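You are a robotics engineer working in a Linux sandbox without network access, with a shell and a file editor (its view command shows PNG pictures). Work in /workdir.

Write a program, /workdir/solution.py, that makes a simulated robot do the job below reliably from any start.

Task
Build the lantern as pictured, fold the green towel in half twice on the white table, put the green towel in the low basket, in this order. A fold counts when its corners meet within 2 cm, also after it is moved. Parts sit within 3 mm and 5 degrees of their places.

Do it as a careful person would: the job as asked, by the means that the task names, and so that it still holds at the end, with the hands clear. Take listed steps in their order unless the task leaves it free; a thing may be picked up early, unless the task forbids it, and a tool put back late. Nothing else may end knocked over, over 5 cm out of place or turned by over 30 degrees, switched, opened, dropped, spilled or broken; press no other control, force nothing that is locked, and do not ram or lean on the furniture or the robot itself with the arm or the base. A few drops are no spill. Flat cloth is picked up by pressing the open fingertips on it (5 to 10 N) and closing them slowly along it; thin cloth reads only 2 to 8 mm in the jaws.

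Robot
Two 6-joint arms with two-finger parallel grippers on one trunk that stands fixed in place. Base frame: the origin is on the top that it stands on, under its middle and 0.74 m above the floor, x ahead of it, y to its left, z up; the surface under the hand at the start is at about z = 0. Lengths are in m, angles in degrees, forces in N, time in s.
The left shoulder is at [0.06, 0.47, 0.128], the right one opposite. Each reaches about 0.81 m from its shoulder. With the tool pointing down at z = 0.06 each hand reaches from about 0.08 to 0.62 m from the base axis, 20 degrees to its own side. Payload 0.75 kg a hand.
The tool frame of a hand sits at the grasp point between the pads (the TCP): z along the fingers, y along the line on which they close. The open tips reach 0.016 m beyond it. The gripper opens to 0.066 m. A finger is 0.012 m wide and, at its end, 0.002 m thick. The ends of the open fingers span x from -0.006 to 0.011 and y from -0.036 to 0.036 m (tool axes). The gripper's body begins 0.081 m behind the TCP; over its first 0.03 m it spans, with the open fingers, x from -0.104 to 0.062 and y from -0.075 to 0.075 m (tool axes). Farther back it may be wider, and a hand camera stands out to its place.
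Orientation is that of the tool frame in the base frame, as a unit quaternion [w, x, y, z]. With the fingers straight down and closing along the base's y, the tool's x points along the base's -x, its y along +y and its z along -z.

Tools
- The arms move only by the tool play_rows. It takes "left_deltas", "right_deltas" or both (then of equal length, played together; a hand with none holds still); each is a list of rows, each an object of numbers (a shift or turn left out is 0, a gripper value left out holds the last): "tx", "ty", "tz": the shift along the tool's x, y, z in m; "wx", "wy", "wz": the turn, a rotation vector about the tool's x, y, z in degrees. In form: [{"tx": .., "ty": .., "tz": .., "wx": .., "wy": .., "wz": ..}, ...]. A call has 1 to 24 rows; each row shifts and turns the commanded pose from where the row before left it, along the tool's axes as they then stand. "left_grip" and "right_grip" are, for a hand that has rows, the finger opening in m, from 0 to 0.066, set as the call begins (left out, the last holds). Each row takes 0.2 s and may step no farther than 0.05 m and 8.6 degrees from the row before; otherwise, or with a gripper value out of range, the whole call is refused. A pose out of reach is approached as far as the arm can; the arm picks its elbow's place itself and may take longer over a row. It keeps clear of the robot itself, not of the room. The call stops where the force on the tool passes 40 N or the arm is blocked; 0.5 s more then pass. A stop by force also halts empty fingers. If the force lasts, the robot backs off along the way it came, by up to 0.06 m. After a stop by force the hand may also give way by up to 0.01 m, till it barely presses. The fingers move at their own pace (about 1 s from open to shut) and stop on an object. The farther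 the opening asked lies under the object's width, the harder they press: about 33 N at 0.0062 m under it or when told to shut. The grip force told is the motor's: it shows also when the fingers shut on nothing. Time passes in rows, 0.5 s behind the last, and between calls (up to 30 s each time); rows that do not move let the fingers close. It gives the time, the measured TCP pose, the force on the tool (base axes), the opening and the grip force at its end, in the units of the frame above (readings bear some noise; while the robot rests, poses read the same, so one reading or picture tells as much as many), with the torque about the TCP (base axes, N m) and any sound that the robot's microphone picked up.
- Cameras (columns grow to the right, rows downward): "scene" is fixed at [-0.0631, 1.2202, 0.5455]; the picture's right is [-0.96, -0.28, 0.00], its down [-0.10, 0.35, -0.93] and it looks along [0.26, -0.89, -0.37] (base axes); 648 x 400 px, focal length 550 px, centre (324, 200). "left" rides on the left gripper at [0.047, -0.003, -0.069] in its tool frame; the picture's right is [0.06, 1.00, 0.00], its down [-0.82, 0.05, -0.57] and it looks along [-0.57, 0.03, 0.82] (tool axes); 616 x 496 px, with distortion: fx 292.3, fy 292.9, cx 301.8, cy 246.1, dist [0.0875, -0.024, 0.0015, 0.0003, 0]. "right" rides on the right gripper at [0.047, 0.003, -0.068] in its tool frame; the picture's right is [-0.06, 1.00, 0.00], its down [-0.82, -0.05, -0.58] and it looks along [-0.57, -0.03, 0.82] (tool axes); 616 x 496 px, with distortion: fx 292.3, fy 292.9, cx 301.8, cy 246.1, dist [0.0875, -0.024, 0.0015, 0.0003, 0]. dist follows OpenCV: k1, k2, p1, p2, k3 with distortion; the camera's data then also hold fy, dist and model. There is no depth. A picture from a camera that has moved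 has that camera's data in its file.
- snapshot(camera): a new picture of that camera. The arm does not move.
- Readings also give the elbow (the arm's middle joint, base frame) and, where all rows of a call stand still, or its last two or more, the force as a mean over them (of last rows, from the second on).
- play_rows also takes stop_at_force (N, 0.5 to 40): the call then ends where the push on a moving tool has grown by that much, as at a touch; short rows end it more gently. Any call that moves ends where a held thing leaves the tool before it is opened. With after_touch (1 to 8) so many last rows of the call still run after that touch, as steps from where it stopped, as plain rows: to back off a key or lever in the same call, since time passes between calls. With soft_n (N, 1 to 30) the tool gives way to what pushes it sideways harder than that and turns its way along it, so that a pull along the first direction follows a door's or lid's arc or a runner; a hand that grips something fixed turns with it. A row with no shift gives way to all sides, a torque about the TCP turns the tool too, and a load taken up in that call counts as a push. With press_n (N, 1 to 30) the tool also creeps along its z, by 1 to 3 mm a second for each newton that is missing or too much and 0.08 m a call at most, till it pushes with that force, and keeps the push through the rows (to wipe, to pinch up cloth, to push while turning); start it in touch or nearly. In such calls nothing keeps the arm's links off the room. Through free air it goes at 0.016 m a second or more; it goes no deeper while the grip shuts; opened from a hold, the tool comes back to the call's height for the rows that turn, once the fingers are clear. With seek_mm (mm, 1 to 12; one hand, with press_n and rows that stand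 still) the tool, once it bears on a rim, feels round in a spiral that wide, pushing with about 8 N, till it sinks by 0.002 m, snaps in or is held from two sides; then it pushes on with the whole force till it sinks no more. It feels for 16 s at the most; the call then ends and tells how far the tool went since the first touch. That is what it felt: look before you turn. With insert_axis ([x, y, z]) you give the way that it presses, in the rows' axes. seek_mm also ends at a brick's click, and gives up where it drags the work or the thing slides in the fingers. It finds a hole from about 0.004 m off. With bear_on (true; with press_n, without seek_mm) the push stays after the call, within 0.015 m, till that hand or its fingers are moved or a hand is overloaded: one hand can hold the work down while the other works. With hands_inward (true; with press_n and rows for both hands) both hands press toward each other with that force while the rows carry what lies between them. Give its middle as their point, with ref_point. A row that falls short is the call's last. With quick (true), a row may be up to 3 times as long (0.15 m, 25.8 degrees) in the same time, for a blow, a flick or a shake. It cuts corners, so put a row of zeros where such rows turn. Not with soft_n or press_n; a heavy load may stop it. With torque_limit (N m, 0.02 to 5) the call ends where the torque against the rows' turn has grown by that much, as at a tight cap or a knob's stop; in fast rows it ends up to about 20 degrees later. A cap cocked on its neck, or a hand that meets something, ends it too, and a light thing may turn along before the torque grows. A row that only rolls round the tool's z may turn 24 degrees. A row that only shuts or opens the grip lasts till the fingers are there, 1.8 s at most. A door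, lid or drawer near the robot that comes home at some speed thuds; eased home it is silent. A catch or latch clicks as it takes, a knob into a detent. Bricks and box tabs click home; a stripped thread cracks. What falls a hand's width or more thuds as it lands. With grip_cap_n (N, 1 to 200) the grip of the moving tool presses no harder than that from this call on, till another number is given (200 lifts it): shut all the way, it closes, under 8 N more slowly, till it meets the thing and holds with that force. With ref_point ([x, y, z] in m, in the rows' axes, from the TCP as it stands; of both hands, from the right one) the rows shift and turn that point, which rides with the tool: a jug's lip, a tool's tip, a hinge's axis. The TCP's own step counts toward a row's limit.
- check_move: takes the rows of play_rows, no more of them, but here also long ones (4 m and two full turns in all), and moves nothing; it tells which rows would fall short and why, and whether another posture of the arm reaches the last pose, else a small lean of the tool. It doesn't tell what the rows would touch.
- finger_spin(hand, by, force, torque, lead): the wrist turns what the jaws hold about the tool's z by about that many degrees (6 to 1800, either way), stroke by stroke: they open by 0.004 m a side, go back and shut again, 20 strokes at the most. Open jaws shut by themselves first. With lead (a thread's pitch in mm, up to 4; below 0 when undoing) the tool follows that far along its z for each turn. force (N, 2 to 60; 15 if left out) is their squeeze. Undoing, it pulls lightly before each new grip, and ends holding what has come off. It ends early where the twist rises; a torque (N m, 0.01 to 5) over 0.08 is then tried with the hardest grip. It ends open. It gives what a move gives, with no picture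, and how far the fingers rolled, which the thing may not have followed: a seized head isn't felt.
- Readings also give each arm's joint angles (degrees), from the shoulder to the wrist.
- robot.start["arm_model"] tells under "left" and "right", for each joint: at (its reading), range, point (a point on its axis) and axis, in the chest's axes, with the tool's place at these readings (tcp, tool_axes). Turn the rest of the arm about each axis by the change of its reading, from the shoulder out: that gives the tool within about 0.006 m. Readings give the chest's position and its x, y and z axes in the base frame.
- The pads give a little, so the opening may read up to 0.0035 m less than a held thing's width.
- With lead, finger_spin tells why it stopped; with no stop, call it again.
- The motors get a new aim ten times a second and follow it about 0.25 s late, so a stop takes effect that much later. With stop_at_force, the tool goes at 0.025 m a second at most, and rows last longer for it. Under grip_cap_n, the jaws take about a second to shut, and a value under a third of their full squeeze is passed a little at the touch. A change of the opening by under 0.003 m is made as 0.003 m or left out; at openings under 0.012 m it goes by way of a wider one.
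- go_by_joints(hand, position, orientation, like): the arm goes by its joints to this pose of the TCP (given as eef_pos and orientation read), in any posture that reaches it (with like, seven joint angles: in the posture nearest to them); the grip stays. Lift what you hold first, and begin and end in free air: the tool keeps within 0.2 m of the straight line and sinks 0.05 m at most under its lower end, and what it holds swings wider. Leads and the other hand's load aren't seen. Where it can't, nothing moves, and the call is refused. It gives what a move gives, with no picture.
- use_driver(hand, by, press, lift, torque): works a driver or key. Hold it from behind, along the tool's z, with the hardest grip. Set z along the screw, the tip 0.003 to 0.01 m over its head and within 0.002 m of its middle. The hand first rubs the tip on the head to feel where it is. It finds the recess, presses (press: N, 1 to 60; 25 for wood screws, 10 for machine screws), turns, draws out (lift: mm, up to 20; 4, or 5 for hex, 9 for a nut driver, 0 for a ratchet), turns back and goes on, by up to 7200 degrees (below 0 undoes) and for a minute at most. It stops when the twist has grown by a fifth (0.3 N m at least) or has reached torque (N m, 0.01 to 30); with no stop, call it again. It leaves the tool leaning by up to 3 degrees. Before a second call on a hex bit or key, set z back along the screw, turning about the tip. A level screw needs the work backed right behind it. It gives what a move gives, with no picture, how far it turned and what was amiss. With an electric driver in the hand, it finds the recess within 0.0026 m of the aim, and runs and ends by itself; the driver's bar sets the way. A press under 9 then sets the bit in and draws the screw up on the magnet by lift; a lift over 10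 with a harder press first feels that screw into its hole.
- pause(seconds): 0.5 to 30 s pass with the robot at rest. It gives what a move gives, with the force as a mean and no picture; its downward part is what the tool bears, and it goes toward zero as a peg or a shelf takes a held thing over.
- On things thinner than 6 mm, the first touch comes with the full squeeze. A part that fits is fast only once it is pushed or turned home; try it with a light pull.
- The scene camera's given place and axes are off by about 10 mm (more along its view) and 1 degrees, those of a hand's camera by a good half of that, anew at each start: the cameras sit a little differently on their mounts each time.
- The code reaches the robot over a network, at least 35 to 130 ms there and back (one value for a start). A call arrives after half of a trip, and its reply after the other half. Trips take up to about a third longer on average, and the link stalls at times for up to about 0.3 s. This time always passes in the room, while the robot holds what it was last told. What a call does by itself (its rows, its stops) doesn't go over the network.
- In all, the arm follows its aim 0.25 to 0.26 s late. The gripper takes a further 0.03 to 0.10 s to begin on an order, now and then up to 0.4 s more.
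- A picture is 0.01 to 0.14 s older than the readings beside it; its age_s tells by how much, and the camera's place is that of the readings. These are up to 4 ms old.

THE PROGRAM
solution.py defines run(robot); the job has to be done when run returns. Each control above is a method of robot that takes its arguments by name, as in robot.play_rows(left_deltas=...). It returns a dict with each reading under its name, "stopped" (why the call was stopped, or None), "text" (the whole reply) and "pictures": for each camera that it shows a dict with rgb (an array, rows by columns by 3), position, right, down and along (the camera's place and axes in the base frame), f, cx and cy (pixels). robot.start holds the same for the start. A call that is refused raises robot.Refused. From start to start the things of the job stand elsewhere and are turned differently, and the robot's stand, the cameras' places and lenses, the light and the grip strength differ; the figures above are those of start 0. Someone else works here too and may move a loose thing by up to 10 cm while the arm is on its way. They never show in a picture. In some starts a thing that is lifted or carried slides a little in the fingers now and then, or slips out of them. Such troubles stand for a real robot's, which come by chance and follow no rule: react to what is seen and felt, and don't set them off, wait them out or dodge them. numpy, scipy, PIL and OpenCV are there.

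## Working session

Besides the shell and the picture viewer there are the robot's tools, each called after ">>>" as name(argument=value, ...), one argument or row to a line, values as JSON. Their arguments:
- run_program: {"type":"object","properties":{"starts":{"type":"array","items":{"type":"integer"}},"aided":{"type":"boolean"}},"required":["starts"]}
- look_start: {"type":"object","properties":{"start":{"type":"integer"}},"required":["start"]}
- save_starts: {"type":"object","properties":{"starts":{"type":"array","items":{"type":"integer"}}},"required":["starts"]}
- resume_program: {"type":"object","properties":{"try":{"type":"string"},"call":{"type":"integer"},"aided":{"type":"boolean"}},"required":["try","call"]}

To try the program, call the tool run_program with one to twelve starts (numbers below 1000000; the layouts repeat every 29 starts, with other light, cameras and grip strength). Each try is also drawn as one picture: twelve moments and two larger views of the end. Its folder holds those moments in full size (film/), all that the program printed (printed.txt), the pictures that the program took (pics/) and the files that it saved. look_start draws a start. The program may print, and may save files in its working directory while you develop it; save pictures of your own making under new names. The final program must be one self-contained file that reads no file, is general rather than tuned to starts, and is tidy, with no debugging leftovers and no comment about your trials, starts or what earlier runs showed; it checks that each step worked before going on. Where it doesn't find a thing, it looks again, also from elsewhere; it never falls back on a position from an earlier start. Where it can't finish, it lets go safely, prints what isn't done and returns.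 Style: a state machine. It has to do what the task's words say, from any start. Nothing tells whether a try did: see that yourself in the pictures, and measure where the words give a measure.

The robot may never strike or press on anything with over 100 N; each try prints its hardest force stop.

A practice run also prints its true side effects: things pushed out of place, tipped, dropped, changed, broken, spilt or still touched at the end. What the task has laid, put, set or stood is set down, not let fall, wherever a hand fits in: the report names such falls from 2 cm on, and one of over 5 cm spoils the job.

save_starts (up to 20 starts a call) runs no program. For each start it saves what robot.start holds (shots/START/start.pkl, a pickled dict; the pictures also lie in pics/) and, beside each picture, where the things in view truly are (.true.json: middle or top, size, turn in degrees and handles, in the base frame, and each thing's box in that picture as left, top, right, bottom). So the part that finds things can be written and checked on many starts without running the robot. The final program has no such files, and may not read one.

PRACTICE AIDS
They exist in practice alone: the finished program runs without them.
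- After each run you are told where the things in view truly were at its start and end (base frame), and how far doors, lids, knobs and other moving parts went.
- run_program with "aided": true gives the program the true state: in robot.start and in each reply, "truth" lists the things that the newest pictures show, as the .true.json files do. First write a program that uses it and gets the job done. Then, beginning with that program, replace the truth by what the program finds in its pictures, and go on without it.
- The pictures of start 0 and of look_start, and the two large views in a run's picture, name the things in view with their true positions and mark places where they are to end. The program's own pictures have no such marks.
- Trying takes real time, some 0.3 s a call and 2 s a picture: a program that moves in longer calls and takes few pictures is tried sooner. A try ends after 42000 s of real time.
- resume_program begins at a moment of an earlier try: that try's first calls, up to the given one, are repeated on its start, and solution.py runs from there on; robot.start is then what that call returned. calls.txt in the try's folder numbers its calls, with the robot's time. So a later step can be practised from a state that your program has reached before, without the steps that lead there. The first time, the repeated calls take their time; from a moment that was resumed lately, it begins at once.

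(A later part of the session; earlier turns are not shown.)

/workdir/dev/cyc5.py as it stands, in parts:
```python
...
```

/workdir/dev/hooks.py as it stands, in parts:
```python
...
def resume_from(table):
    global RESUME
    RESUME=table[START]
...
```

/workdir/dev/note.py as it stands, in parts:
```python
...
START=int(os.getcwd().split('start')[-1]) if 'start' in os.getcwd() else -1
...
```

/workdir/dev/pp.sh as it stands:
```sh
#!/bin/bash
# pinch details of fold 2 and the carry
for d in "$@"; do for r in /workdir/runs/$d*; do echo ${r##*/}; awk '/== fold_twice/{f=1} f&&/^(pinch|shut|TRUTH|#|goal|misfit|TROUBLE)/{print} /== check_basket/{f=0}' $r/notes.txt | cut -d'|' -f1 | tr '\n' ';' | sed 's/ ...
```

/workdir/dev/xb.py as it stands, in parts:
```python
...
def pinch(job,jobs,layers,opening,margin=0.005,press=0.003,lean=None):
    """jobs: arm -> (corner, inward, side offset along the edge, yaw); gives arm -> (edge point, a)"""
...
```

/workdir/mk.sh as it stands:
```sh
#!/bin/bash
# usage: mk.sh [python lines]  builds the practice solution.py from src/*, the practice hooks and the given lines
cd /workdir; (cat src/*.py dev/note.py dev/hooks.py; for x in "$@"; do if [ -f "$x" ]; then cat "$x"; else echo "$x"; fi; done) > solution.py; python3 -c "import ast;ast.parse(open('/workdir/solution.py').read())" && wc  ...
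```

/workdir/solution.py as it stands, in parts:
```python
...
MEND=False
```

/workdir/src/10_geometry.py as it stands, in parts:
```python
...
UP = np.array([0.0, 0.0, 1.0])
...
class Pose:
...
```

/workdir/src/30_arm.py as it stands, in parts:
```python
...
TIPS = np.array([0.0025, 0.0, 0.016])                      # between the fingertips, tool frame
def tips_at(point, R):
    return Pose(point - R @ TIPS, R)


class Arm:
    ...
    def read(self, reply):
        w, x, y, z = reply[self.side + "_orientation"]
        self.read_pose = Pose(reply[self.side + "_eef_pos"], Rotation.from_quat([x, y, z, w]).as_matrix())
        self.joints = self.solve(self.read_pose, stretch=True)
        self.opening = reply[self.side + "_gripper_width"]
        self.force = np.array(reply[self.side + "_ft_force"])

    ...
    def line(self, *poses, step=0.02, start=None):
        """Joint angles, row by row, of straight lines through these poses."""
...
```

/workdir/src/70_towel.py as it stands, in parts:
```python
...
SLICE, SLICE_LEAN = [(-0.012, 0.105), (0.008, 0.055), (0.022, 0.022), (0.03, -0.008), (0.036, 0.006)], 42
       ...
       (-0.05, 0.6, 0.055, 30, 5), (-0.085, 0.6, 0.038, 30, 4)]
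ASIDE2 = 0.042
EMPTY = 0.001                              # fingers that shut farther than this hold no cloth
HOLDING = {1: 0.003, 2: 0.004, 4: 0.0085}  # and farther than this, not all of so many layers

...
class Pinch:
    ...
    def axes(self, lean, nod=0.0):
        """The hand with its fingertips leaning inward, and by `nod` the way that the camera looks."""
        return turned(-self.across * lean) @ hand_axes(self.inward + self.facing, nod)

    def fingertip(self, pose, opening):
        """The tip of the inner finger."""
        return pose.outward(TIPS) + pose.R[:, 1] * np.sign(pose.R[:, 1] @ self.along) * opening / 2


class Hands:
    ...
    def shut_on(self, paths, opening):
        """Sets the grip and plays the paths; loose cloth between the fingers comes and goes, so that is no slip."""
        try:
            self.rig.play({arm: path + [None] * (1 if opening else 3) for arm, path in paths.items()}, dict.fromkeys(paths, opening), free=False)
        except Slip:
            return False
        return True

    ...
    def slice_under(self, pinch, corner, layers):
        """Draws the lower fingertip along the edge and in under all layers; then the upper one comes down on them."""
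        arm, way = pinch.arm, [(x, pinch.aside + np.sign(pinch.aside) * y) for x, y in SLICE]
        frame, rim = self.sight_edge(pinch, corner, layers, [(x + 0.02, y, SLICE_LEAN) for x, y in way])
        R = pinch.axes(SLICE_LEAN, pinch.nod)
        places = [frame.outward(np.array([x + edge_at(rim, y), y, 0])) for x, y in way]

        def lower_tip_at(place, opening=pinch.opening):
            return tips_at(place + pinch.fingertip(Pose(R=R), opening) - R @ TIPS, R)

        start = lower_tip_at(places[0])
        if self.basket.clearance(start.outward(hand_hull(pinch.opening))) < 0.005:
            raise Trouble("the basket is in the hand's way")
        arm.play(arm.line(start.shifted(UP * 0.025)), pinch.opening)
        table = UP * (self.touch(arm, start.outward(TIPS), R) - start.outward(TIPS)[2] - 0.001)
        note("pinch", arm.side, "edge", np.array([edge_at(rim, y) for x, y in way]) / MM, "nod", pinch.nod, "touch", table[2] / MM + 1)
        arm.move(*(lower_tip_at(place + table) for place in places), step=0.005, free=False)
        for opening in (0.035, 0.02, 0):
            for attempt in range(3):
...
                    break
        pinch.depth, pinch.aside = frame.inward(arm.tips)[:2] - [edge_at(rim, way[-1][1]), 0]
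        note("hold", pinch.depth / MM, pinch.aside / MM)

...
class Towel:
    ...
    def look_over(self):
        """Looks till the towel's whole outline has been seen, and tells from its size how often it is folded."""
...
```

```bash
cd /workdir && python3 dev/st.py 107; python3 dev/st.py 108; dev/pp.sh 107 108 | cut -c1-220; cat runs/109*/notes.txt | cut -c1-200; grep -A14 "== fold_once" runs/106_start222/notes.txt | cut -c1-200
```

```text
start209 
   fold_twice@366 F2 w4.5 g1,-6 | 0,-6 3,-24 -1,-7 MAX 24 top 38  seen -4,20 -2,2 slid(38)
   pick_up_towel@420 F1 w9.5 | -3,-1 -2,-3 -9,11 MAX 15 top 372
   lay_in_basket@438  | -1,2 -15,-2 4,8 MAX 21 top 43 END end
start216 
   fold_twice@324 F1 w4.6 g-1,-6 | 0,-6 -1,-29 -10,-10 MAX 29 top 34  seen -3,20 -10,1 slid(34)
   pick_up_towel@378 F2 w9.9 | 54,-27 58,-25 39,-6 MAX 63 top 371
   lay_in_basket@396  | -204,-34 -219,-27 -196,-16 MAX 220 top 44 END end
107_start209
# 0; edge [-1.4 -2.6 0.3 0.4 1.2] nod 0 touch 1.5;shut 4.5;
     190,-167,3 190,-173,8 196,276,24 199,283,15 ;# 1;goal left [ 1. -6.];
     191,-170,3 191,-176,8 194,-194,7 190,-177,19 ;# 2;# 3;# 4;# 5;misfit left [-4. 20.] [-2. 2.];
     200,-139,3 200,-145,8 203,-163,7 199,-146,19 ;# 6;# 7;# 8; edge [ 9. 4. 0.8 -1.3 -1. ] nod -3 touch 1.0;shut 9.5;
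     214,-142,7 213,-149,17 212,-161,35 206,-147,36 ;
     219,-64,338 216,-65,351 217,-67,371 210,-53,365 ;# 9;# 10;
     329,-357,42 324,-355,53 318,-356,73 330,-350,70 ;
     306,-354,7 305,-352,12 291,-356,17 310,-346,24 ;
108_start216
# 0; edge [-3.3 -3.3 -0.2 1. 0.9] nod 0 touch 1.2;shut 4.6;
     191,-160,3 191,-165,8 183,281,23 183,286,16 ;# 1;goal left [-1. -6.];
     191,-160,3 191,-166,8 190,-189,5 181,-170,18 ;# 2;# 3;# 4;# 5;misfit left [-3. 20.] [-10.1 1.1];
     207,-128,3 207,-134,8 206,-157,6 197,-138,18 ;# 6;# 7;# 8; edge [10.4 5.3 2.1 -0.5 -0.2] nod -3 touch 1.6;shut 9.9;
     221,-133,3 218,-140,10 218,-153,34 204,-130,46 ;
     163,-30,131 217,-57,346 221,-55,371 202,-36,360 ;# 9;# 10;
     487,-363,29 295,-396,42 289,-404,71 304,-383,64 ;
     487,-363,29 283,-397,7 268,-390,10 291,-379,15 ;
== fold_once call 315 real 0
# 0
corner [478.1  -6.2] 541.5 451.5 0.98 0.99
pinch right off 0.2 touch 5.2 a 40.2 side -19.1 [3.1 0.3 9.9]
# 1
corner [471.2 447.1] 272.0 179.0 0.99 1.00
pinch left off 0.3 touch 1.8 a 39.9 side 16.9 [-3.   0.4 12.6]
shut 2.9 4.2
TRUTH 199,-11,3 459,-7,26 458,441,5 198,449,8 | rel -259,-452 1,-448 -260,8 | out 198,449,8 199,-11,3 461,-14,10 456,446,1 top 26 open 0.96
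TROUBLE the fingers have missed the towel
== end let_go call 334 real 58
== fold_once call 313 real 582
# 88
corner [472.1  -6.2] 532.5 451.5 0.97 0.98
pinch right off -0.8 touch 6.7 a 39.8 side -18.6 [-5.4 -6.3  7.7]
# 89
corner [470.1 450.1] 272.5 179.5 0.98 1.00
pinch left off -1.0 touch 1.1 a 39.6 side 17.1 [-3.6 -1.1  9.5]
shut 3.8 6.3
TRUTH 197,-5,3 453,2,31 453,448,4 190,456,4 | rel -256,-453 0,-446 -263,8 | out 190,456,4 197,-5,3 453,-5,14 449,453,1 top 31 open 0.95
room 102.2 67.0
carried [-4.3  3.9 -0.1] [-0.1 -3.9 -1. ] 3.2 5.6
# 90
corner [191.8  -1.1] 454.0 361.0 0.98 0.98
goal right [-5.  1.]
# 91
```

```bash
cd /workdir && cat dev/cyc5.py dev/cy.py; grep -H "^lean" runs/106*/notes.txt runs/107*/notes.txt | sed 's/runs.//; s/.notes.txt//' | tr '\n' ' '
```

```text
# repeated carries on the table with the slicing entry; the last one goes into the basket
S0=list(SLICE); L0=list(LAY)
SL={'A':S0,'B':S0[:3]+[(0.030,-0.008),(0.036,0.006)],'C':S0[:3]+[(0.028,-0.016),(0.034,-0.008)]}
LA={'d':L0,'n':[(0.06,0.25,0.33,12,6),(0.14,0.25,0.235,12,7),(0.10,0.3,0.195,12,4),(0.02,0.5,0.115,12,6),(-0.05,0.75,0.055,30,5),(-0.085,0.75,0.038,30,4)],
    'l':L0[:4]+[(-0.03,0.75,0.05,24,5),(-0.055,0.75,0.026,24,3),(-0.085,0.75,0.024,24,4)]}
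def cyc(job,s='A',y='d',basket=0):
    global SLICE,LAY
    T=job.towel; H=T.hands; arm=T.right; SLICE=SL[s]; LAY=LA[y]
    T.look_over(); S=T.spread; job.y0=getattr(job,'y0',S.corners[0].tip[1]+0.125)
    try: T.pick_up()
    except Trouble as t:
        note('TROUBLE',t)
        if 'layers' not in str(t): tr(job,'')
        tr(job,''); H.let_go(); tr(job,''); return False
    if basket: T.lay_in()
    else:
        F=Pose(np.array([0.272,job.y0,-0.004]),about_z(90)); q=Pinch(arm,90,-90,0,0); c=S.depth/2+T.pinch.aside
        H.carry({arm:[(F.outward(np.array([x-0.01,c*sh,z])),q.axes(le),rows) for x,sh,z,le,rows in LAY]},0); tr(job,'')
        H.release(arm,away=-arm.target.R[:,2]*0.07)
    tr(job,''); return True
def cycles(job):
    tr(job,'')
    for v in VARIANTS:
        for k in range(2):
            note('== cyc',str(v).replace(' ',''),'call',job.rig.robot.n,'real 0')
            try:
                if cyc(job,**v): break
            except Trouble as t: note('TROUBLE',t); return
        if np.ptp(LAST[0][:,:2],axis=0).max()>0.06: break
def _pick(job): cycles(job); job.in_basket=True; return 'finish'
Job.pick_up_towel=_pick
_r=np.random.RandomState(START)
VARIANTS=[dict(s='ABC'[(START+i)%3],y='dnl'[(START//3+i+i//3)%3]) for i in range(5)]; VARIANTS[-1].update(basket=1,y='dnl'[START%3])
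BAIL=4; MEND=True
import sys,glob,numpy as np
# per carry: offsets of the layers against the lowest at pick-up (toward the crease, longer), their change, the grip and the corners' heights in it
def rel(t,order,basket=False):
    c,m=t; c=c[order]; d=(c[1:]-c[0])[:,:2]; s=np.sign(m-c[:,:2].mean(0))
    return np.c_[d[:,1]*s[1],-d[:,0]] if basket else d*[s[0],-1]
def load(runs):
    for d in sorted(sum([glob.glob('/workdir/runs/%s*'%a) for a in runs],[])):
        T=[]; on=False; v=None; order=[0,1,2,3]
        for l in open(d+'/notes.txt'):
            w=l.split()
            if l.startswith('== pick_up_towel'): on=True
            if not on: continue
            if l.startswith('== cyc'): v=eval(w[2])
            if l.startswith('shut'): sh=float(w[1])
            if l.startswith('TROUBLE'): print('  ',d[-3:],l.strip()[:80])
            if l.startswith('== finish'): break
            if l.startswith('TRUTH'):
                P=lambda w:np.array([list(map(int,p.split(','))) for p in w]); k=w.index('out')
                T.append((P(w[1:5]),P(w[k+1:w.index('top')])[:,:2].mean(0)))
                if len(T)%3==1 and len(T)>1:
                    yield dict(run=d[-3:],n=len(T)//3,v=v,before=rel(T[-4],order),after=rel(T[-1],order,v.get('basket')),w=sh,z=T[-3][0][order,2],z1=T[-1][0][order,2],mid=rel(T[-3],order))
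                    if v.get('flip',0) and not v.get('push'): order=order[::-1]
if __name__=='__main__':
    f=lambda c:' '.join('%d,%d'%tuple(x) for x in c)
    for r in load(sys.argv[1:]): print(r['run'],f(r['before']),'D',f(r['after']-r['before']),'w%.0f z'%r['w'],*r['z'],'|',*r['z1'],'|',*[k[0]+str(x).replace(' ','') for k,x in r['v'].items() if k not in ('path','eye')],'mid '+f(r['mid']) if r['v'].get('push') else '')
106_start209:lean 30 106_start210:lean 30 106_start211:lean 30 106_start214:lean 30 106_start215:lean 30 106_start216:lean 30 106_start217:lean 30 106_start221:lean 27 106_start222:lean 18 107_start209:lean 30 
```

```bash
cd /workdir && python3 - <<'E'
p='src/70_towel.py'; s=open(p).read()
old=s[s.index("        def lower_tip_at"):s.index("        start = lower_tip_at")]
new='''        def lower_tip_at(place, opening=pinch.opening, lean=SLICE_LEAN):
            R = pinch.axes(lean, pinch.nod)
            return tips_at(place + pinch.fingertip(Pose(R=R), opening) - R @ TIPS, R)

'''
s=s.replace(old,new)
s=s.replace('''        for opening in (0.035, 0.02, 0):
            for attempt in range(3):
                if self.shut_on({arm: arm.line(lower_tip_at(places[-1] + table, opening or 0.003 * layers), step=0.005)}, opening):
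''','''        for opening, lean, lift in CLOSING:
            for attempt in range(3):
                if self.shut_on({arm: arm.line(lower_tip_at(places[-1] + table + UP * lift, opening or 0.003 * layers, lean), step=0.005)}, opening):
''')
s=s.replace("ASIDE2 = 0.042\n","ASIDE2 = 0.042\nCLOSING = [(0.035, 42, 0), (0.02, 42, 0), (0, 42, 0)]\n")
open(p,'w').write(s)
s=open('dev/cyc5.py').read()
a=s.index("S0=list"); b=s.index("    T.look_over()")
s=s[:a]+'''CL={'A':CLOSING,'B':[(0.035,42,0),(0.024,32,0.004),(0.024,20,0.012),(0,20,0.012)],'C':[(0.035,40,0),(0.02,30,0.0),(0,25,0.003)],'D':[(0.035,42,0),(0.022,42,0),(0.022,15,0.02),(0,15,0.02)]}
def cyc(job,s='A',basket=0):
    global CLOSING
    T=job.towel; H=T.hands; arm=T.right; CLOSING=CL[s]
'''+s[b:s.index("_r=np.random")]+'''VARIANTS=[dict(s=c) for c in {209:'BCDA',210:'CDBA',211:'DBAC',214:'BADC',217:'CADB',221:'DACB'}[START]]; VARIANTS[-1].update(basket=1)
BAIL=4; MEND=True
resume_from({209:('106_start209',421),210:('106_start210',346),211:('106_start211',378),214:('106_start214',409),217:('106_start217',448),221:('106_start221',366)})
'''
open('dev/cyc6.py','w').write(s)
E
./mk.sh dev/cyc6.py
```

```text
2279 solution.py
```

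>>> resume_program(
  try="106_start209",
  call=421,
  aided=true,
)

```text
start 209: the program ran to its end; ended at 959 s after 126 calls; force stops 0; side effects: none; picture: runs/110_start209/film.png
truly, at the start (base frame, m): lantern foot middle [0.349, 0.245, 0.015], turned 161.0 degrees; lantern cup middle [0.264, 0.349, 0.007], turned 180.0 degrees; lantern tealight middle [0.23, 0.44, 0.009], turned -58.0 degrees; lantern glass middle [0.45, 0.496, 0.035], turned 28.0 degrees; lantern band middle [0.503, 0.371, 0.008], turned 5.0 degrees; lantern crown middle [0.37, 0.379, 0.013], turned -78.0 degrees; green towel middle [0.371, -0.062, 0.004], its own corners [[0.237, -0.296, 0.003], [0.378, -0.171, 0.008], [0.489, 0.18, 0.003], [0.402, -0.003, 0.008]], 81% lying open; white table top [0.35, -0.05, 0.0], turned -90.0 degrees; low basket top [0.432, -0.413, 0.004], turned -90.0 degrees; leaflet middle [0.635, -0.053, 0.133], turned -92.0 degrees; laundry powder box middle [0.7, 0.3, 0.118], turned -90.0 degrees
truly, at the end (base frame, m): lantern foot middle [0.33, 0.49, 0.015], turned -157.0 degrees; lantern glass middle [0.33, 0.491, 0.059], turned -21.0 degrees; lantern band middle [0.33, 0.491, 0.032], turned 103.0 degrees; lantern crown middle [0.33, 0.492, 0.1], turned -47.0 degrees; green towel middle [0.411, -0.407, 0.016], its own corners [[0.297, -0.345, 0.007], [0.295, -0.345, 0.013], [0.293, -0.347, 0.018], [0.311, -0.338, 0.024]], 27% lying open; white table top [0.35, -0.05, 0.0], turned -90.0 degrees; low basket top [0.432, -0.413, 0.004], turned -90.0 degrees; low basket middle [0.432, -0.413, 0.034], turned -90.0 degrees; parts bin middle [0.395, -0.61, 0.063], turned -90.0 degrees; lid middle [0.7, -0.4, 0.249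], turned -90.0 degrees; parts bin middle [0.65, 0.51, 0.063], turned -90.0 degrees; fabric softener middle [0.7, -0.4, 0.132], turned -90.0 degrees; laundry powder box middle [0.7, 0.3, 0.118], turned -90.0 degrees
Done.
```

>>> resume_program(
  try="106_start210",
  call=346,
  aided=true,
)

```text
start 210: the program ran to its end; ended at 800 s after 131 calls; force stops 2, the hardest at 42 N; side effects: none; picture: runs/111_start210/film.png
truly, at the start (base frame, m): lantern foot middle [0.139, 0.131, 0.015], turned 148.0 degrees; lantern cup middle [0.267, 0.408, 0.007], turned -86.0 degrees; lantern tealight middle [0.35, 0.235, 0.009], turned -60.0 degrees; lantern glass middle [0.539, 0.198, 0.035], turned 155.0 degrees; lantern band middle [0.445, 0.315, 0.008], turned 156.0 degrees; green towel middle [0.371, -0.112, 0.004], its own corners [[0.238, -0.346, 0.003], [0.378, -0.221, 0.008], [0.489, 0.13, 0.003], [0.402, -0.053, 0.008]], 81% lying open; white table top [0.35, -0.1, 0.0], turned -90.0 degrees; low basket top [0.408, -0.45, 0.004], turned -89.0 degrees; laundry powder box middle [0.7, 0.25, 0.118], turned -90.0 degrees; leaflet middle [0.653, -0.1, 0.133], turned -87.0 degrees
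truly, at the end (base frame, m): lantern foot middle [0.379, 0.422, 0.015], turned -144.0 degrees; lantern glass middle [0.38, 0.423, 0.059], turned 172.0 degrees; lantern band middle [0.38, 0.423, 0.032], turned 170.0 degrees; lantern crown middle [0.381, 0.423, 0.1], turned 126.0 degrees; green towel middle [0.385, -0.454, 0.017], its own corners [[0.272, -0.385, 0.007], [0.266, -0.401, 0.012], [0.273, -0.393, 0.019], [0.283, -0.382, 0.023]], 27% lying open; white table top [0.35, -0.1, 0.0], turned -90.0 degrees; low basket top [0.408, -0.45, 0.004], turned -89.0 degrees; low basket middle [0.408, -0.45, 0.034], turned -89.0 degrees; parts bin middle [0.395, -0.66, 0.063], turned -90.0 degrees; parts bin middle [0.65, 0.46, 0.063], turned -90.0 degrees; fabric softener middle [0.7, -0.45, 0.132], turned -90.0 degrees
Done.
```

>>> resume_program(
  try="106_start211",
  call=378,
  aided=true,
)

```text
start 211: the program ran to its end; ended at 859 s after 120 calls; force stops 0; side effects: none; picture: runs/112_start211/film.png
truly, at the start (base frame, m): lantern foot middle [0.117, 0.14, 0.015], turned 4.0 degrees; lantern cup middle [0.349, 0.216, 0.007], turned -60.0 degrees; lantern tealight middle [0.499, 0.31, 0.009], turned -14.0 degrees; lantern glass middle [0.501, 0.219, 0.035], turned 113.0 degrees; lantern band middle [0.291, 0.386, 0.008], turned 102.0 degrees; lantern crown middle [0.021, 0.237, 0.013], turned -83.0 degrees; green towel middle [0.343, -0.126, 0.004], its own corners [[0.21, -0.36, 0.003], [0.351, -0.235, 0.008], [0.461, 0.116, 0.003], [0.374, -0.067, 0.008]], 81% lying open; white table top [0.35, -0.1, 0.0], turned -90.0 degrees; low basket top [0.459, -0.453, 0.004], turned -87.0 degrees; leaflet middle [0.638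, -0.085, 0.133], turned -92.0 degrees; laundry powder box middle [0.7, 0.25, 0.118], turned -90.0 degrees
truly, at the end (base frame, m): lantern foot middle [0.404, 0.435, 0.015], turned 79.0 degrees; lantern glass middle [0.404, 0.435, 0.059], turned 140.0 degrees; lantern band middle [0.404, 0.435, 0.032], turned 109.0 degrees; lantern crown middle [0.404, 0.436, 0.1], turned 11.0 degrees; green towel middle [0.437, -0.438, 0.016], its own corners [[0.319, -0.384, 0.007], [0.318, -0.383, 0.013], [0.317, -0.386, 0.019], [0.333, -0.371, 0.024]], 27% lying open; white table top [0.35, -0.1, 0.0], turned -90.0 degrees; low basket top [0.459, -0.453, 0.004], turned -87.0 degrees; low basket middle [0.459, -0.453, 0.034], turned -87.0 degrees; parts bin middle [0.395, -0.66, 0.063], turned -90.0 degrees; lid middle [0.7, -0.45, 0.249], turned -90.0 degrees; parts bin middle [0.65, 0.46, 0.063], turned -90.0 degrees; fabric softener middle [0.7, -0.45, 0.132], turned -90.0 degrees
Done.
```

>>> resume_program(
  try="106_start214",
  call=409,
  aided=true,
)

```text
start 214: the program ran to its end; ended at 899 s after 120 calls; force stops 1, the hardest at 40 N; side effects: none; picture: runs/113_start214/film.png
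truly, at the start (base frame, m): lantern foot middle [0.187, 0.151, 0.015], turned 120.0 degrees; lantern cup middle [0.524, 0.125, 0.007], turned -84.0 degrees; lantern tealight middle [0.304, 0.174, 0.009], turned 174.0 degrees; lantern glass middle [0.411, 0.269, 0.035], turned -107.0 degrees; lantern band middle [0.347, 0.455, 0.008], turned 5.0 degrees; lantern crown middle [0.53, 0.238, 0.013], turned -146.0 degrees; green towel middle [0.371, -0.112, 0.004], its own corners [[0.237, -0.346, 0.003], [0.378, -0.221, 0.008], [0.489, 0.13, 0.003], [0.402, -0.053, 0.008]], 81% lying open; white table top [0.35, -0.1, 0.0], turned -90.0 degrees; low basket top [0.377, -0.463, 0.004], turned -90.0 degrees; leaflet middle [0.661, -0.132, 0.133], turned -91.0 degrees; low basket middle [0.377, -0.463, 0.034], turned -90.0 degrees; laundry powder box middle [0.7, 0.25, 0.118], turned -90.0 degrees
truly, at the end (base frame, m): lantern foot middle [0.244, 0.386, 0.015], turned 164.0 degrees; lantern cup middle [0.243, 0.386, 0.031], turned -105.0 degrees; lantern tealight middle [0.243, 0.387, 0.037], turned -173.0 degrees; lantern glass middle [0.244, 0.387, 0.059], turned -92.0 degrees; lantern band middle [0.245, 0.386, 0.032], turned -16.0 degrees; lantern crown middle [0.244, 0.387, 0.1], turned -155.0 degrees; green towel middle [0.356, -0.457, 0.016], its own corners [[0.234, -0.4, 0.007], [0.229, -0.403, 0.014], [0.247, -0.396, 0.022], [0.26, -0.386, 0.024]], 28% lying open; white table top [0.35, -0.1, 0.0], turned -90.0 degrees; low basket top [0.377, -0.463, 0.004], turned -90.0 degrees; low basket middle [0.377, -0.463, 0.034], turned -90.0 degrees; parts bin middle [0.395, -0.66, 0.063], turned -90.0 degrees; washing machine start button middle [0.214,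 0.745, 0.021], slid to -0.0 (shut 0.0, open 0.002); parts bin middle [0.65, 0.46, 0.063], turned -90.0 degrees; fabric softener middle [0.7, -0.45, 0.132], turned -90.0 degrees
truly, parts that move: washing machine start button slides from 0 (shut) to 2 (open) mm: -0 at the start, -0 to -0 on the way, -0 at the end
Done.
```

```bash
cd /workdir && python3 dev/cy.py 110 111 112 113; grep -h -B3 -A2 STOPPED runs/11[13]*/notes.txt | cut -c1-150 | grep -v TRUTH
```

```text
209 0,7 3,23 0,4 D -1,-3 -1,-3 -7,-1 w8 z 24 37 59 55 | 3 8 14 20 | sB 
209 -1,4 2,20 -7,3 D 2,0 3,-4 0,-5 w10 z 16 26 48 42 | 3 8 14 20 | sC 
209 1,4 5,16 -7,-2 D 4,6 3,3 2,3 w8 z 30 44 62 53 | 3 6 14 20 | sD 
209 5,10 8,19 -5,1 D -5,-8 -6,-15 -2,-15 w9 z 9 21 36 33 | 7 13 18 24 | sA b1 
210 7,7 1,13 -1,3 D -1,3 -4,-6 -9,-7 w11 z 18 30 52 54 | 3 6 14 19 | sC 
210 6,10 -3,7 -10,-4 D 6,-2 4,-4 2,-3 w9 z 30 53 57 59 | 3 8 15 19 | sD 
   210 TROUBLE stopped in row 9 (right hand): the force on the tool passed its limit at
210 12,8 1,3 -8,-7 D 3,2 3,2 3,1 w9 z 3 24 27 28 | 3 8 15 19 | sB 
   210 TROUBLE stopped in row 9 (right hand): the force on the tool passed its limit at
210 15,10 4,5 -5,-6 D 0,1 1,0 0,1 w9 z 3 24 27 28 | 3 8 15 19 | sB 
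210 15,11 5,5 -5,-5 D 1,-5 3,-6 2,-6 w11 z 5 31 36 39 | 7 12 19 23 | sA b1 
211 -1,4 5,20 1,3 D -1,-3 0,-5 -6,-4 w10 z 30 42 64 57 | 3 9 14 20 | sD 
211 -2,1 5,15 -5,-1 D 0,1 0,1 -2,0 w10 z 17 26 54 50 | 3 9 14 20 | sB 
211 -2,2 5,16 -7,-1 D -1,-1 -4,-8 -4,-8 w11 z 11 16 32 31 | 3 9 14 20 | sA 
211 -3,1 1,8 -11,-9 D 2,0 1,-6 -2,-5 w12 z 22 32 49 43 | 7 13 19 24 | sC b1 
214 -4,6 -6,11 -9,-2 D 0,1 -2,-5 -4,0 w9 z 18 35 46 51 | 3 9 15 21 | sB 
214 -4,7 -8,6 -13,-2 D 3,0 2,-5 0,-8 w11 z 10 25 31 34 | 3 9 16 20 | sA 
214 -1,7 -6,1 -13,-10 D 3,3 1,-2 0,-3 w9 z 35 55 57 55 | 3 10 18 20 | sD 
214 2,10 -5,-1 -13,-13 D 1,-5 1,-12 -1,-13 w11 z 18 43 42 42 | 7 14 22 24 | sC b1 
# 8
corner [ 203.9 -183.2] 457.5 358.5 0.82 0.82
pinch right edge [ 7.8  4.2  0.  -1.9 -0.4] nod 0 touch 0.6
STOPPED 418 stopped in row 9 (right hand): the force on the tool passed its limit at 40 N (the readings are from after the stop); the commanded pose i
TROUBLE stopped in row 9 (right hand): the force on the tool passed its limit at 40 N (the readings are from after the stop)
--
# 11
corner [ 193.8 -178.1] 454.5 358.5 0.85 0.82
pinch right edge [ 6.2  4.1  1.1 -1.2  0.5] nod -3 touch 0.6
STOPPED 438 stopped in row 9 (right hand): the force on the tool passed its limit at 42 N (the readings are from after the stop); the commanded pose i
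TROUBLE stopped in row 9 (right hand): the force on the tool passed its limit at 42 N (the readings are from after the stop)
```

```bash
cd /workdir && for r in 07 08 09 10; do python3 dev/st.py $r 2>/dev/null; done | grep -E "^start|fold_once" | awk '/^start/{s=$1;next}{print s,$0}' | sed 's/  seen.*//; s/  */ /g' > out/f1.txt; wc -l out/f1.txt; grep -E "w[0-2]\.|/[0-2]\.|w3\.[0-4]|/3\.[0-4]" out/f1.txt | cut -c1-140; echo; tail -45 out/f1.txt | grep -v "!a corner" | cut -c1-120
```

```text
87 out/f1.txt
start133 fold_once@275 F6 F10 w2.7/4.2 g-2,-2 g-4,-12 | 1-0 3,-12 2-3 -11,-14 top 22
start134 fold_once@334 F9 F11 w2.7/4.1 g-3,-1 g2,-5 | 1-0 -1,-8 2-3 -8,-14 top 24
start136 fold_once@265 F6 F14 w3.0/4.3 g-4,-4 g-2,-5 | 1-0 6,-17 2-3 -14,-20 top 21
start146 fold_once@265 F9 F10 w3.1/3.9 g-5,-4 g-3,-8 | 1-0 -1,-5 2-3 -6,-9 top 23
start178 fold_once@277 F7 F2 w8.6/0.0 !the fingers have missed the towe! | 1-0 268,7 2-3 280,-3 top 23 let_(14)
start200 fold_once@287 F8 F10 w2.8/6.0 g-0,-2 g-1,-3 | 1-0 9,-8 2-3 -1,-10 top 20
start202 fold_once@267 F2 F10 w2.6/4.0 g-17,5 g-1,-3 | 1-0 17,-8 2-3 -5,-12 top 21
start212 fold_once@303 F10 F11 w2.7/6.2 !the fingers have missed the towe! | 1-0 255,13 2-3 260,-7 top 38 let_(12) slid(9)
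start221 fold_once@249 F3 F8 w2.5/4.2 !the fingers have missed the towe! | 1-0 261,11 2-3 260,-5 top 39 let_(11)
start213 fold_once@315 F10 F13 w2.9/4.2 !the fingers have missed the towe! | 1-0 260,4 2-3 260,-8 top 26 END end

start189 fold_once@290 F9 F10 w7.6/4.1 g-8,-1 g1,1 | 1-0 2,-4 2-3 0,-7 top 18
start190 fold_once@277 F5 F11 w8.4/3.9 g-8,-0 g-1,-4 | 1-0 4,-5 2-3 -2,-9 top 20
start192 fold_once@340 F3 F10 w6.4/6.4 g-1,-2 g-6,-3 | 1-0 -5,-3 2-3 -1,-7 top 20
start193 fold_once@256 F10 F12 w4.1/4.3 g-5,1 g3,-2 | 1-0 2,-6 2-3 1,-7 top 18
start194 fold_once@239 F8 F10 w4.1/4.1 g-0,-4 g-0,-1 | 1-0 -5,-5 2-3 -2,-7 top 22
start195 fold_once@284 F11 F6 w8.2/3.9 g-8,-1 g-5,-11 | 1-0 3,-3 2-3 -3,-7 top 21
start196 fold_once@317 F4 F13 w4.0/4.2 g-7,1 g-1,-2 | 1-0 -2,-4 2-3 -2,-8 top 21
start197 fold_once@299 F13 F14 w8.5/4.1 g-6,-1 g-2,-7 | 1-0 7,-7 2-3 -4,-10 top 20
start198 fold_once@335 F9 F8 w5.7/4.1 g-0,1 g-2,2 | 1-0 1,-3 2-3 -1,-6 top 19
start199 fold_once@289 F8 F12 w7.3/3.9 g-7,-1 g1,-7 | 1-0 9,-7 2-3 -3,-10 top 20
start200 fold_once@287 F8 F10 w2.8/6.0 g-0,-2 g-1,-3 | 1-0 9,-8 2-3 -1,-10 top 20
start201 fold_once@264 F9 F9 w4.0/6.1 g-11,3 g1,0 | 1-0 -2,-5 2-3 -2,-5 top 20
start202 fold_once@267 F2 F10 w2.6/4.0 g-17,5 g-1,-3 | 1-0 17,-8 2-3 -5,-12 top 21
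start204 fold_once@288 F6 F10 w6.7/3.8 g-3,-4 g0,-3 | 1-0 4,-6 2-3 -4,-11 top 21
start206 fold_once@251 F10 F10 w5.9/4.3 g-6,2 g-1,-1 | 1-0 -5,-3 2-3 -3,-8 top 21
start207 fold_once@316 F11 F11 w7.8/4.1 g-8,-1 g4,-1 | 1-0 6,-7 2-3 -2,-10 top 19
start208 fold_once@344 F11 F10 w8.2/4.1 g-5,-3 g-2,-6 | 1-0 4,-6 2-3 0,-9 top 19
start209 fold_once@320 F11 F11 w6.7/4.5 g-5,-2 g2,-1 | 1-0 0,-6 2-3 -1,-9 top 20
start210 fold_once@265 F2 F9 w3.9/4.2 g-16,2 g-0,-1 | 1-0 8,-7 2-3 -1,-10 top 20
start211 fold_once@280 F5 F6 w8.6/4.9 g-8,5 g-2,-3 | 1-0 -1,-5 2-3 0,-8 top 18
start212 fold_once@303 F10 F11 w2.7/6.2 !the fingers have missed the towe! | 1-0 255,13 2-3 260,-7 top 38 let_(12) slid(
start212 fold_once@360 F9 F11 w8.2/4.7 g-11,5 g-2,-2 | 1-0 5,-14 2-3 -8,-17 top 22
start212 fold_once@489 F13 F12 w11.3/5.9 g-11,5 g1,-1 | 1-0 -32,8 2-3 -32,1 top 28
start214 fold_once@303 F6 F10 w4.2/4.2 g-8,-0 g-1,-2 | 1-0 -3,-5 2-3 -2,-8 top 21
start215 fold_once@349 F6 F10 w4.2/3.9 g-12,1 g-1,0 | 1-0 -5,-7 2-3 -3,-7 top 24
start216 fold_once@276 F5 F12 w7.7/4.0 g-9,-0 g1,-6 | 1-0 0,-5 2-3 -1,-9 top 20
start217 fold_once@347 F11 F11 w3.8/4.1 g-2,-7 g-1,-10 | 1-0 -2,-3 2-3 -5,-7 top 23
start221 fold_once@249 F3 F8 w2.5/4.2 !the fingers have missed the towe! | 1-0 261,11 2-3 260,-5 top 39 let_(11)
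start221 fold_once@289 F7 F10 w6.1/4.2 g-14,2 g-9,-6 | 1-0 -2,-4 2-3 1,-4 top 19
start222 fold_once@313 F8 F10 w3.8/6.3 g-5,1 g1,-3 | 1-0 -1,-3 2-3 8,-5 top 16
start213 fold_once@315 F10 F13 w2.9/4.2 !the fingers have missed the towe! | 1-0 260,4 2-3 260,-8 top 26 END end
```

```bash
cd /workdir && for s in 212 209; do awk '/== fold_once/{f=1} f{print} /== (open_fold|fold_twice)/{exit}' runs/106_start$s/notes.txt | grep -v "^#" | cut -d'|' -f1 | cut -c1-130 | tail -32 | grep -v "^room"; echo; done
```

```text
spread 0 1320.6 [341.5  61.5] -0.0 [ 199.8 -168.1] [ 488.1 -168.2] [480.1 286.1] [197.9 296.1]
== slide_towel call 338 real 726
slid left 0 [233.9 114.6   0. ] [-16.5   8.1   0. ] 0.0 [ 5.4 -1.8  2.9] [ 4.4 -6.1  1.8]
TRUTH 185,-163,3 470,-158,8 470,282,3 178,293,8 
== look_at_towel call 352 real 754
spread 0 1322.3 [334.   64.5] -0.2 [ 189.8 -162.1] [ 480.  -160.2] [478.2 284.1] [187.9 296.1]
== fold_once call 360 real 763
corner [ 475.  -158.2] 538.0 448.0 1.00 0.99
pinch right off -1.1 touch 5.9 a 40.7 side -18.6 [-1.7 -0.8  8.8]
corner [479.2 281.1] 271.5 175.5 0.99 0.99
pinch left off 0.1 touch 1.5 a 39.8 side 18.4 [ 1.4  0.  11.4]
shut 8.2 4.7
TRUTH 192,-163,3 462,-157,22 456,278,5 198,296,8 
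carried [-1.8  2.8 -0.8] [ 0.2 -6.7 -0.4] 2.7 4.3
corner [ 193.8 -157.1] 455.0 362.0 0.98 0.99
goal right [-11.   5.]
corner [200.9 294.1] 359.5 266.5 1.00 0.99
goal left [-2. -2.]
carried [ 1.8 -2.1  2.3] [-1.1 -0.4  0.6] 2.7 4.3
TRUTH 189,-162,3 194,-176,5 187,275,12 195,292,5 
== look_at_towel call 389 real 889
spread 1 676.3 [273.5  62.5] -0.2 [ 198.  -174.2] [ 340.2 -160. ] [350.1 292.1] [205.8 292.1]
== check_fold call 398 real 902
corner [ 198.  -171.2] 450.5 366.5 0.83 0.84
corner [ 199.  -172.2] 459.5 366.5 0.86 0.98
misfit right [-1.  1.] [  4.2 -14.1]
corner [196.8 277.1] 364.0 268.0 0.84 0.59
corner [202.8 292.1] 358.0 262.0 0.98 0.93
misfit left [ -6. -15.] [ -4.1 -17. ]
== open_fold call 402 real 908

== fold_once call 320 real 583
corner [ 475.1 -168.2] 536.0 452.0 0.99 0.99
pinch right off -0.0 touch 0.4 a 38.6 side -18.9 [ 4.8  3.4 10.8]
corner [470.2 288.1] 271.5 178.5 0.99 1.00
pinch left off -0.7 touch 1.3 a 38.8 side 19.0 [-2.   1.1 11.1]
shut 6.7 4.5
TRUTH 190,-168,3 454,-162,32 458,277,4 198,292,6 
carried [ 1.4  1.6 -1.1] [-0.4  0.3 -3.8] 3.2 4.3
corner [ 195.8 -166. ] 455.0 365.0 0.98 0.97
goal right [-5. -2.]
corner [192.9 293.3] 358.5 265.5 1.00 0.99
goal left [ 2. -1.]
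carried [ 1.  -0.1  0.7] [ 2.3 -0.1  1.8] 3.2 4.3
TRUTH 190,-167,3 190,-173,8 196,282,11 197,291,3 
== look_at_towel call 353 real 720
spread 1 678.7 [269.  63.] 0.2 [ 196.  -172.2] [ 338.2 -164. ] [346.1 296.2] [195.8 292. ]
== check_fold call 362 real 733
corner [ 196.  -169.2] 449.5 365.5 0.87 0.81
corner [ 195.  -170.2] 455.5 365.5 0.98 0.98
misfit right [1. 1.] [ 0.1 -3.2]
corner [196.8 285. ] 362.0 266.0 0.86 0.71
corner [194.8 293. ] 359.0 266.0 0.99 0.98
misfit left [ 2. -8.] [ 3.9 -8.2]
== fold_twice call 366 real 738
```

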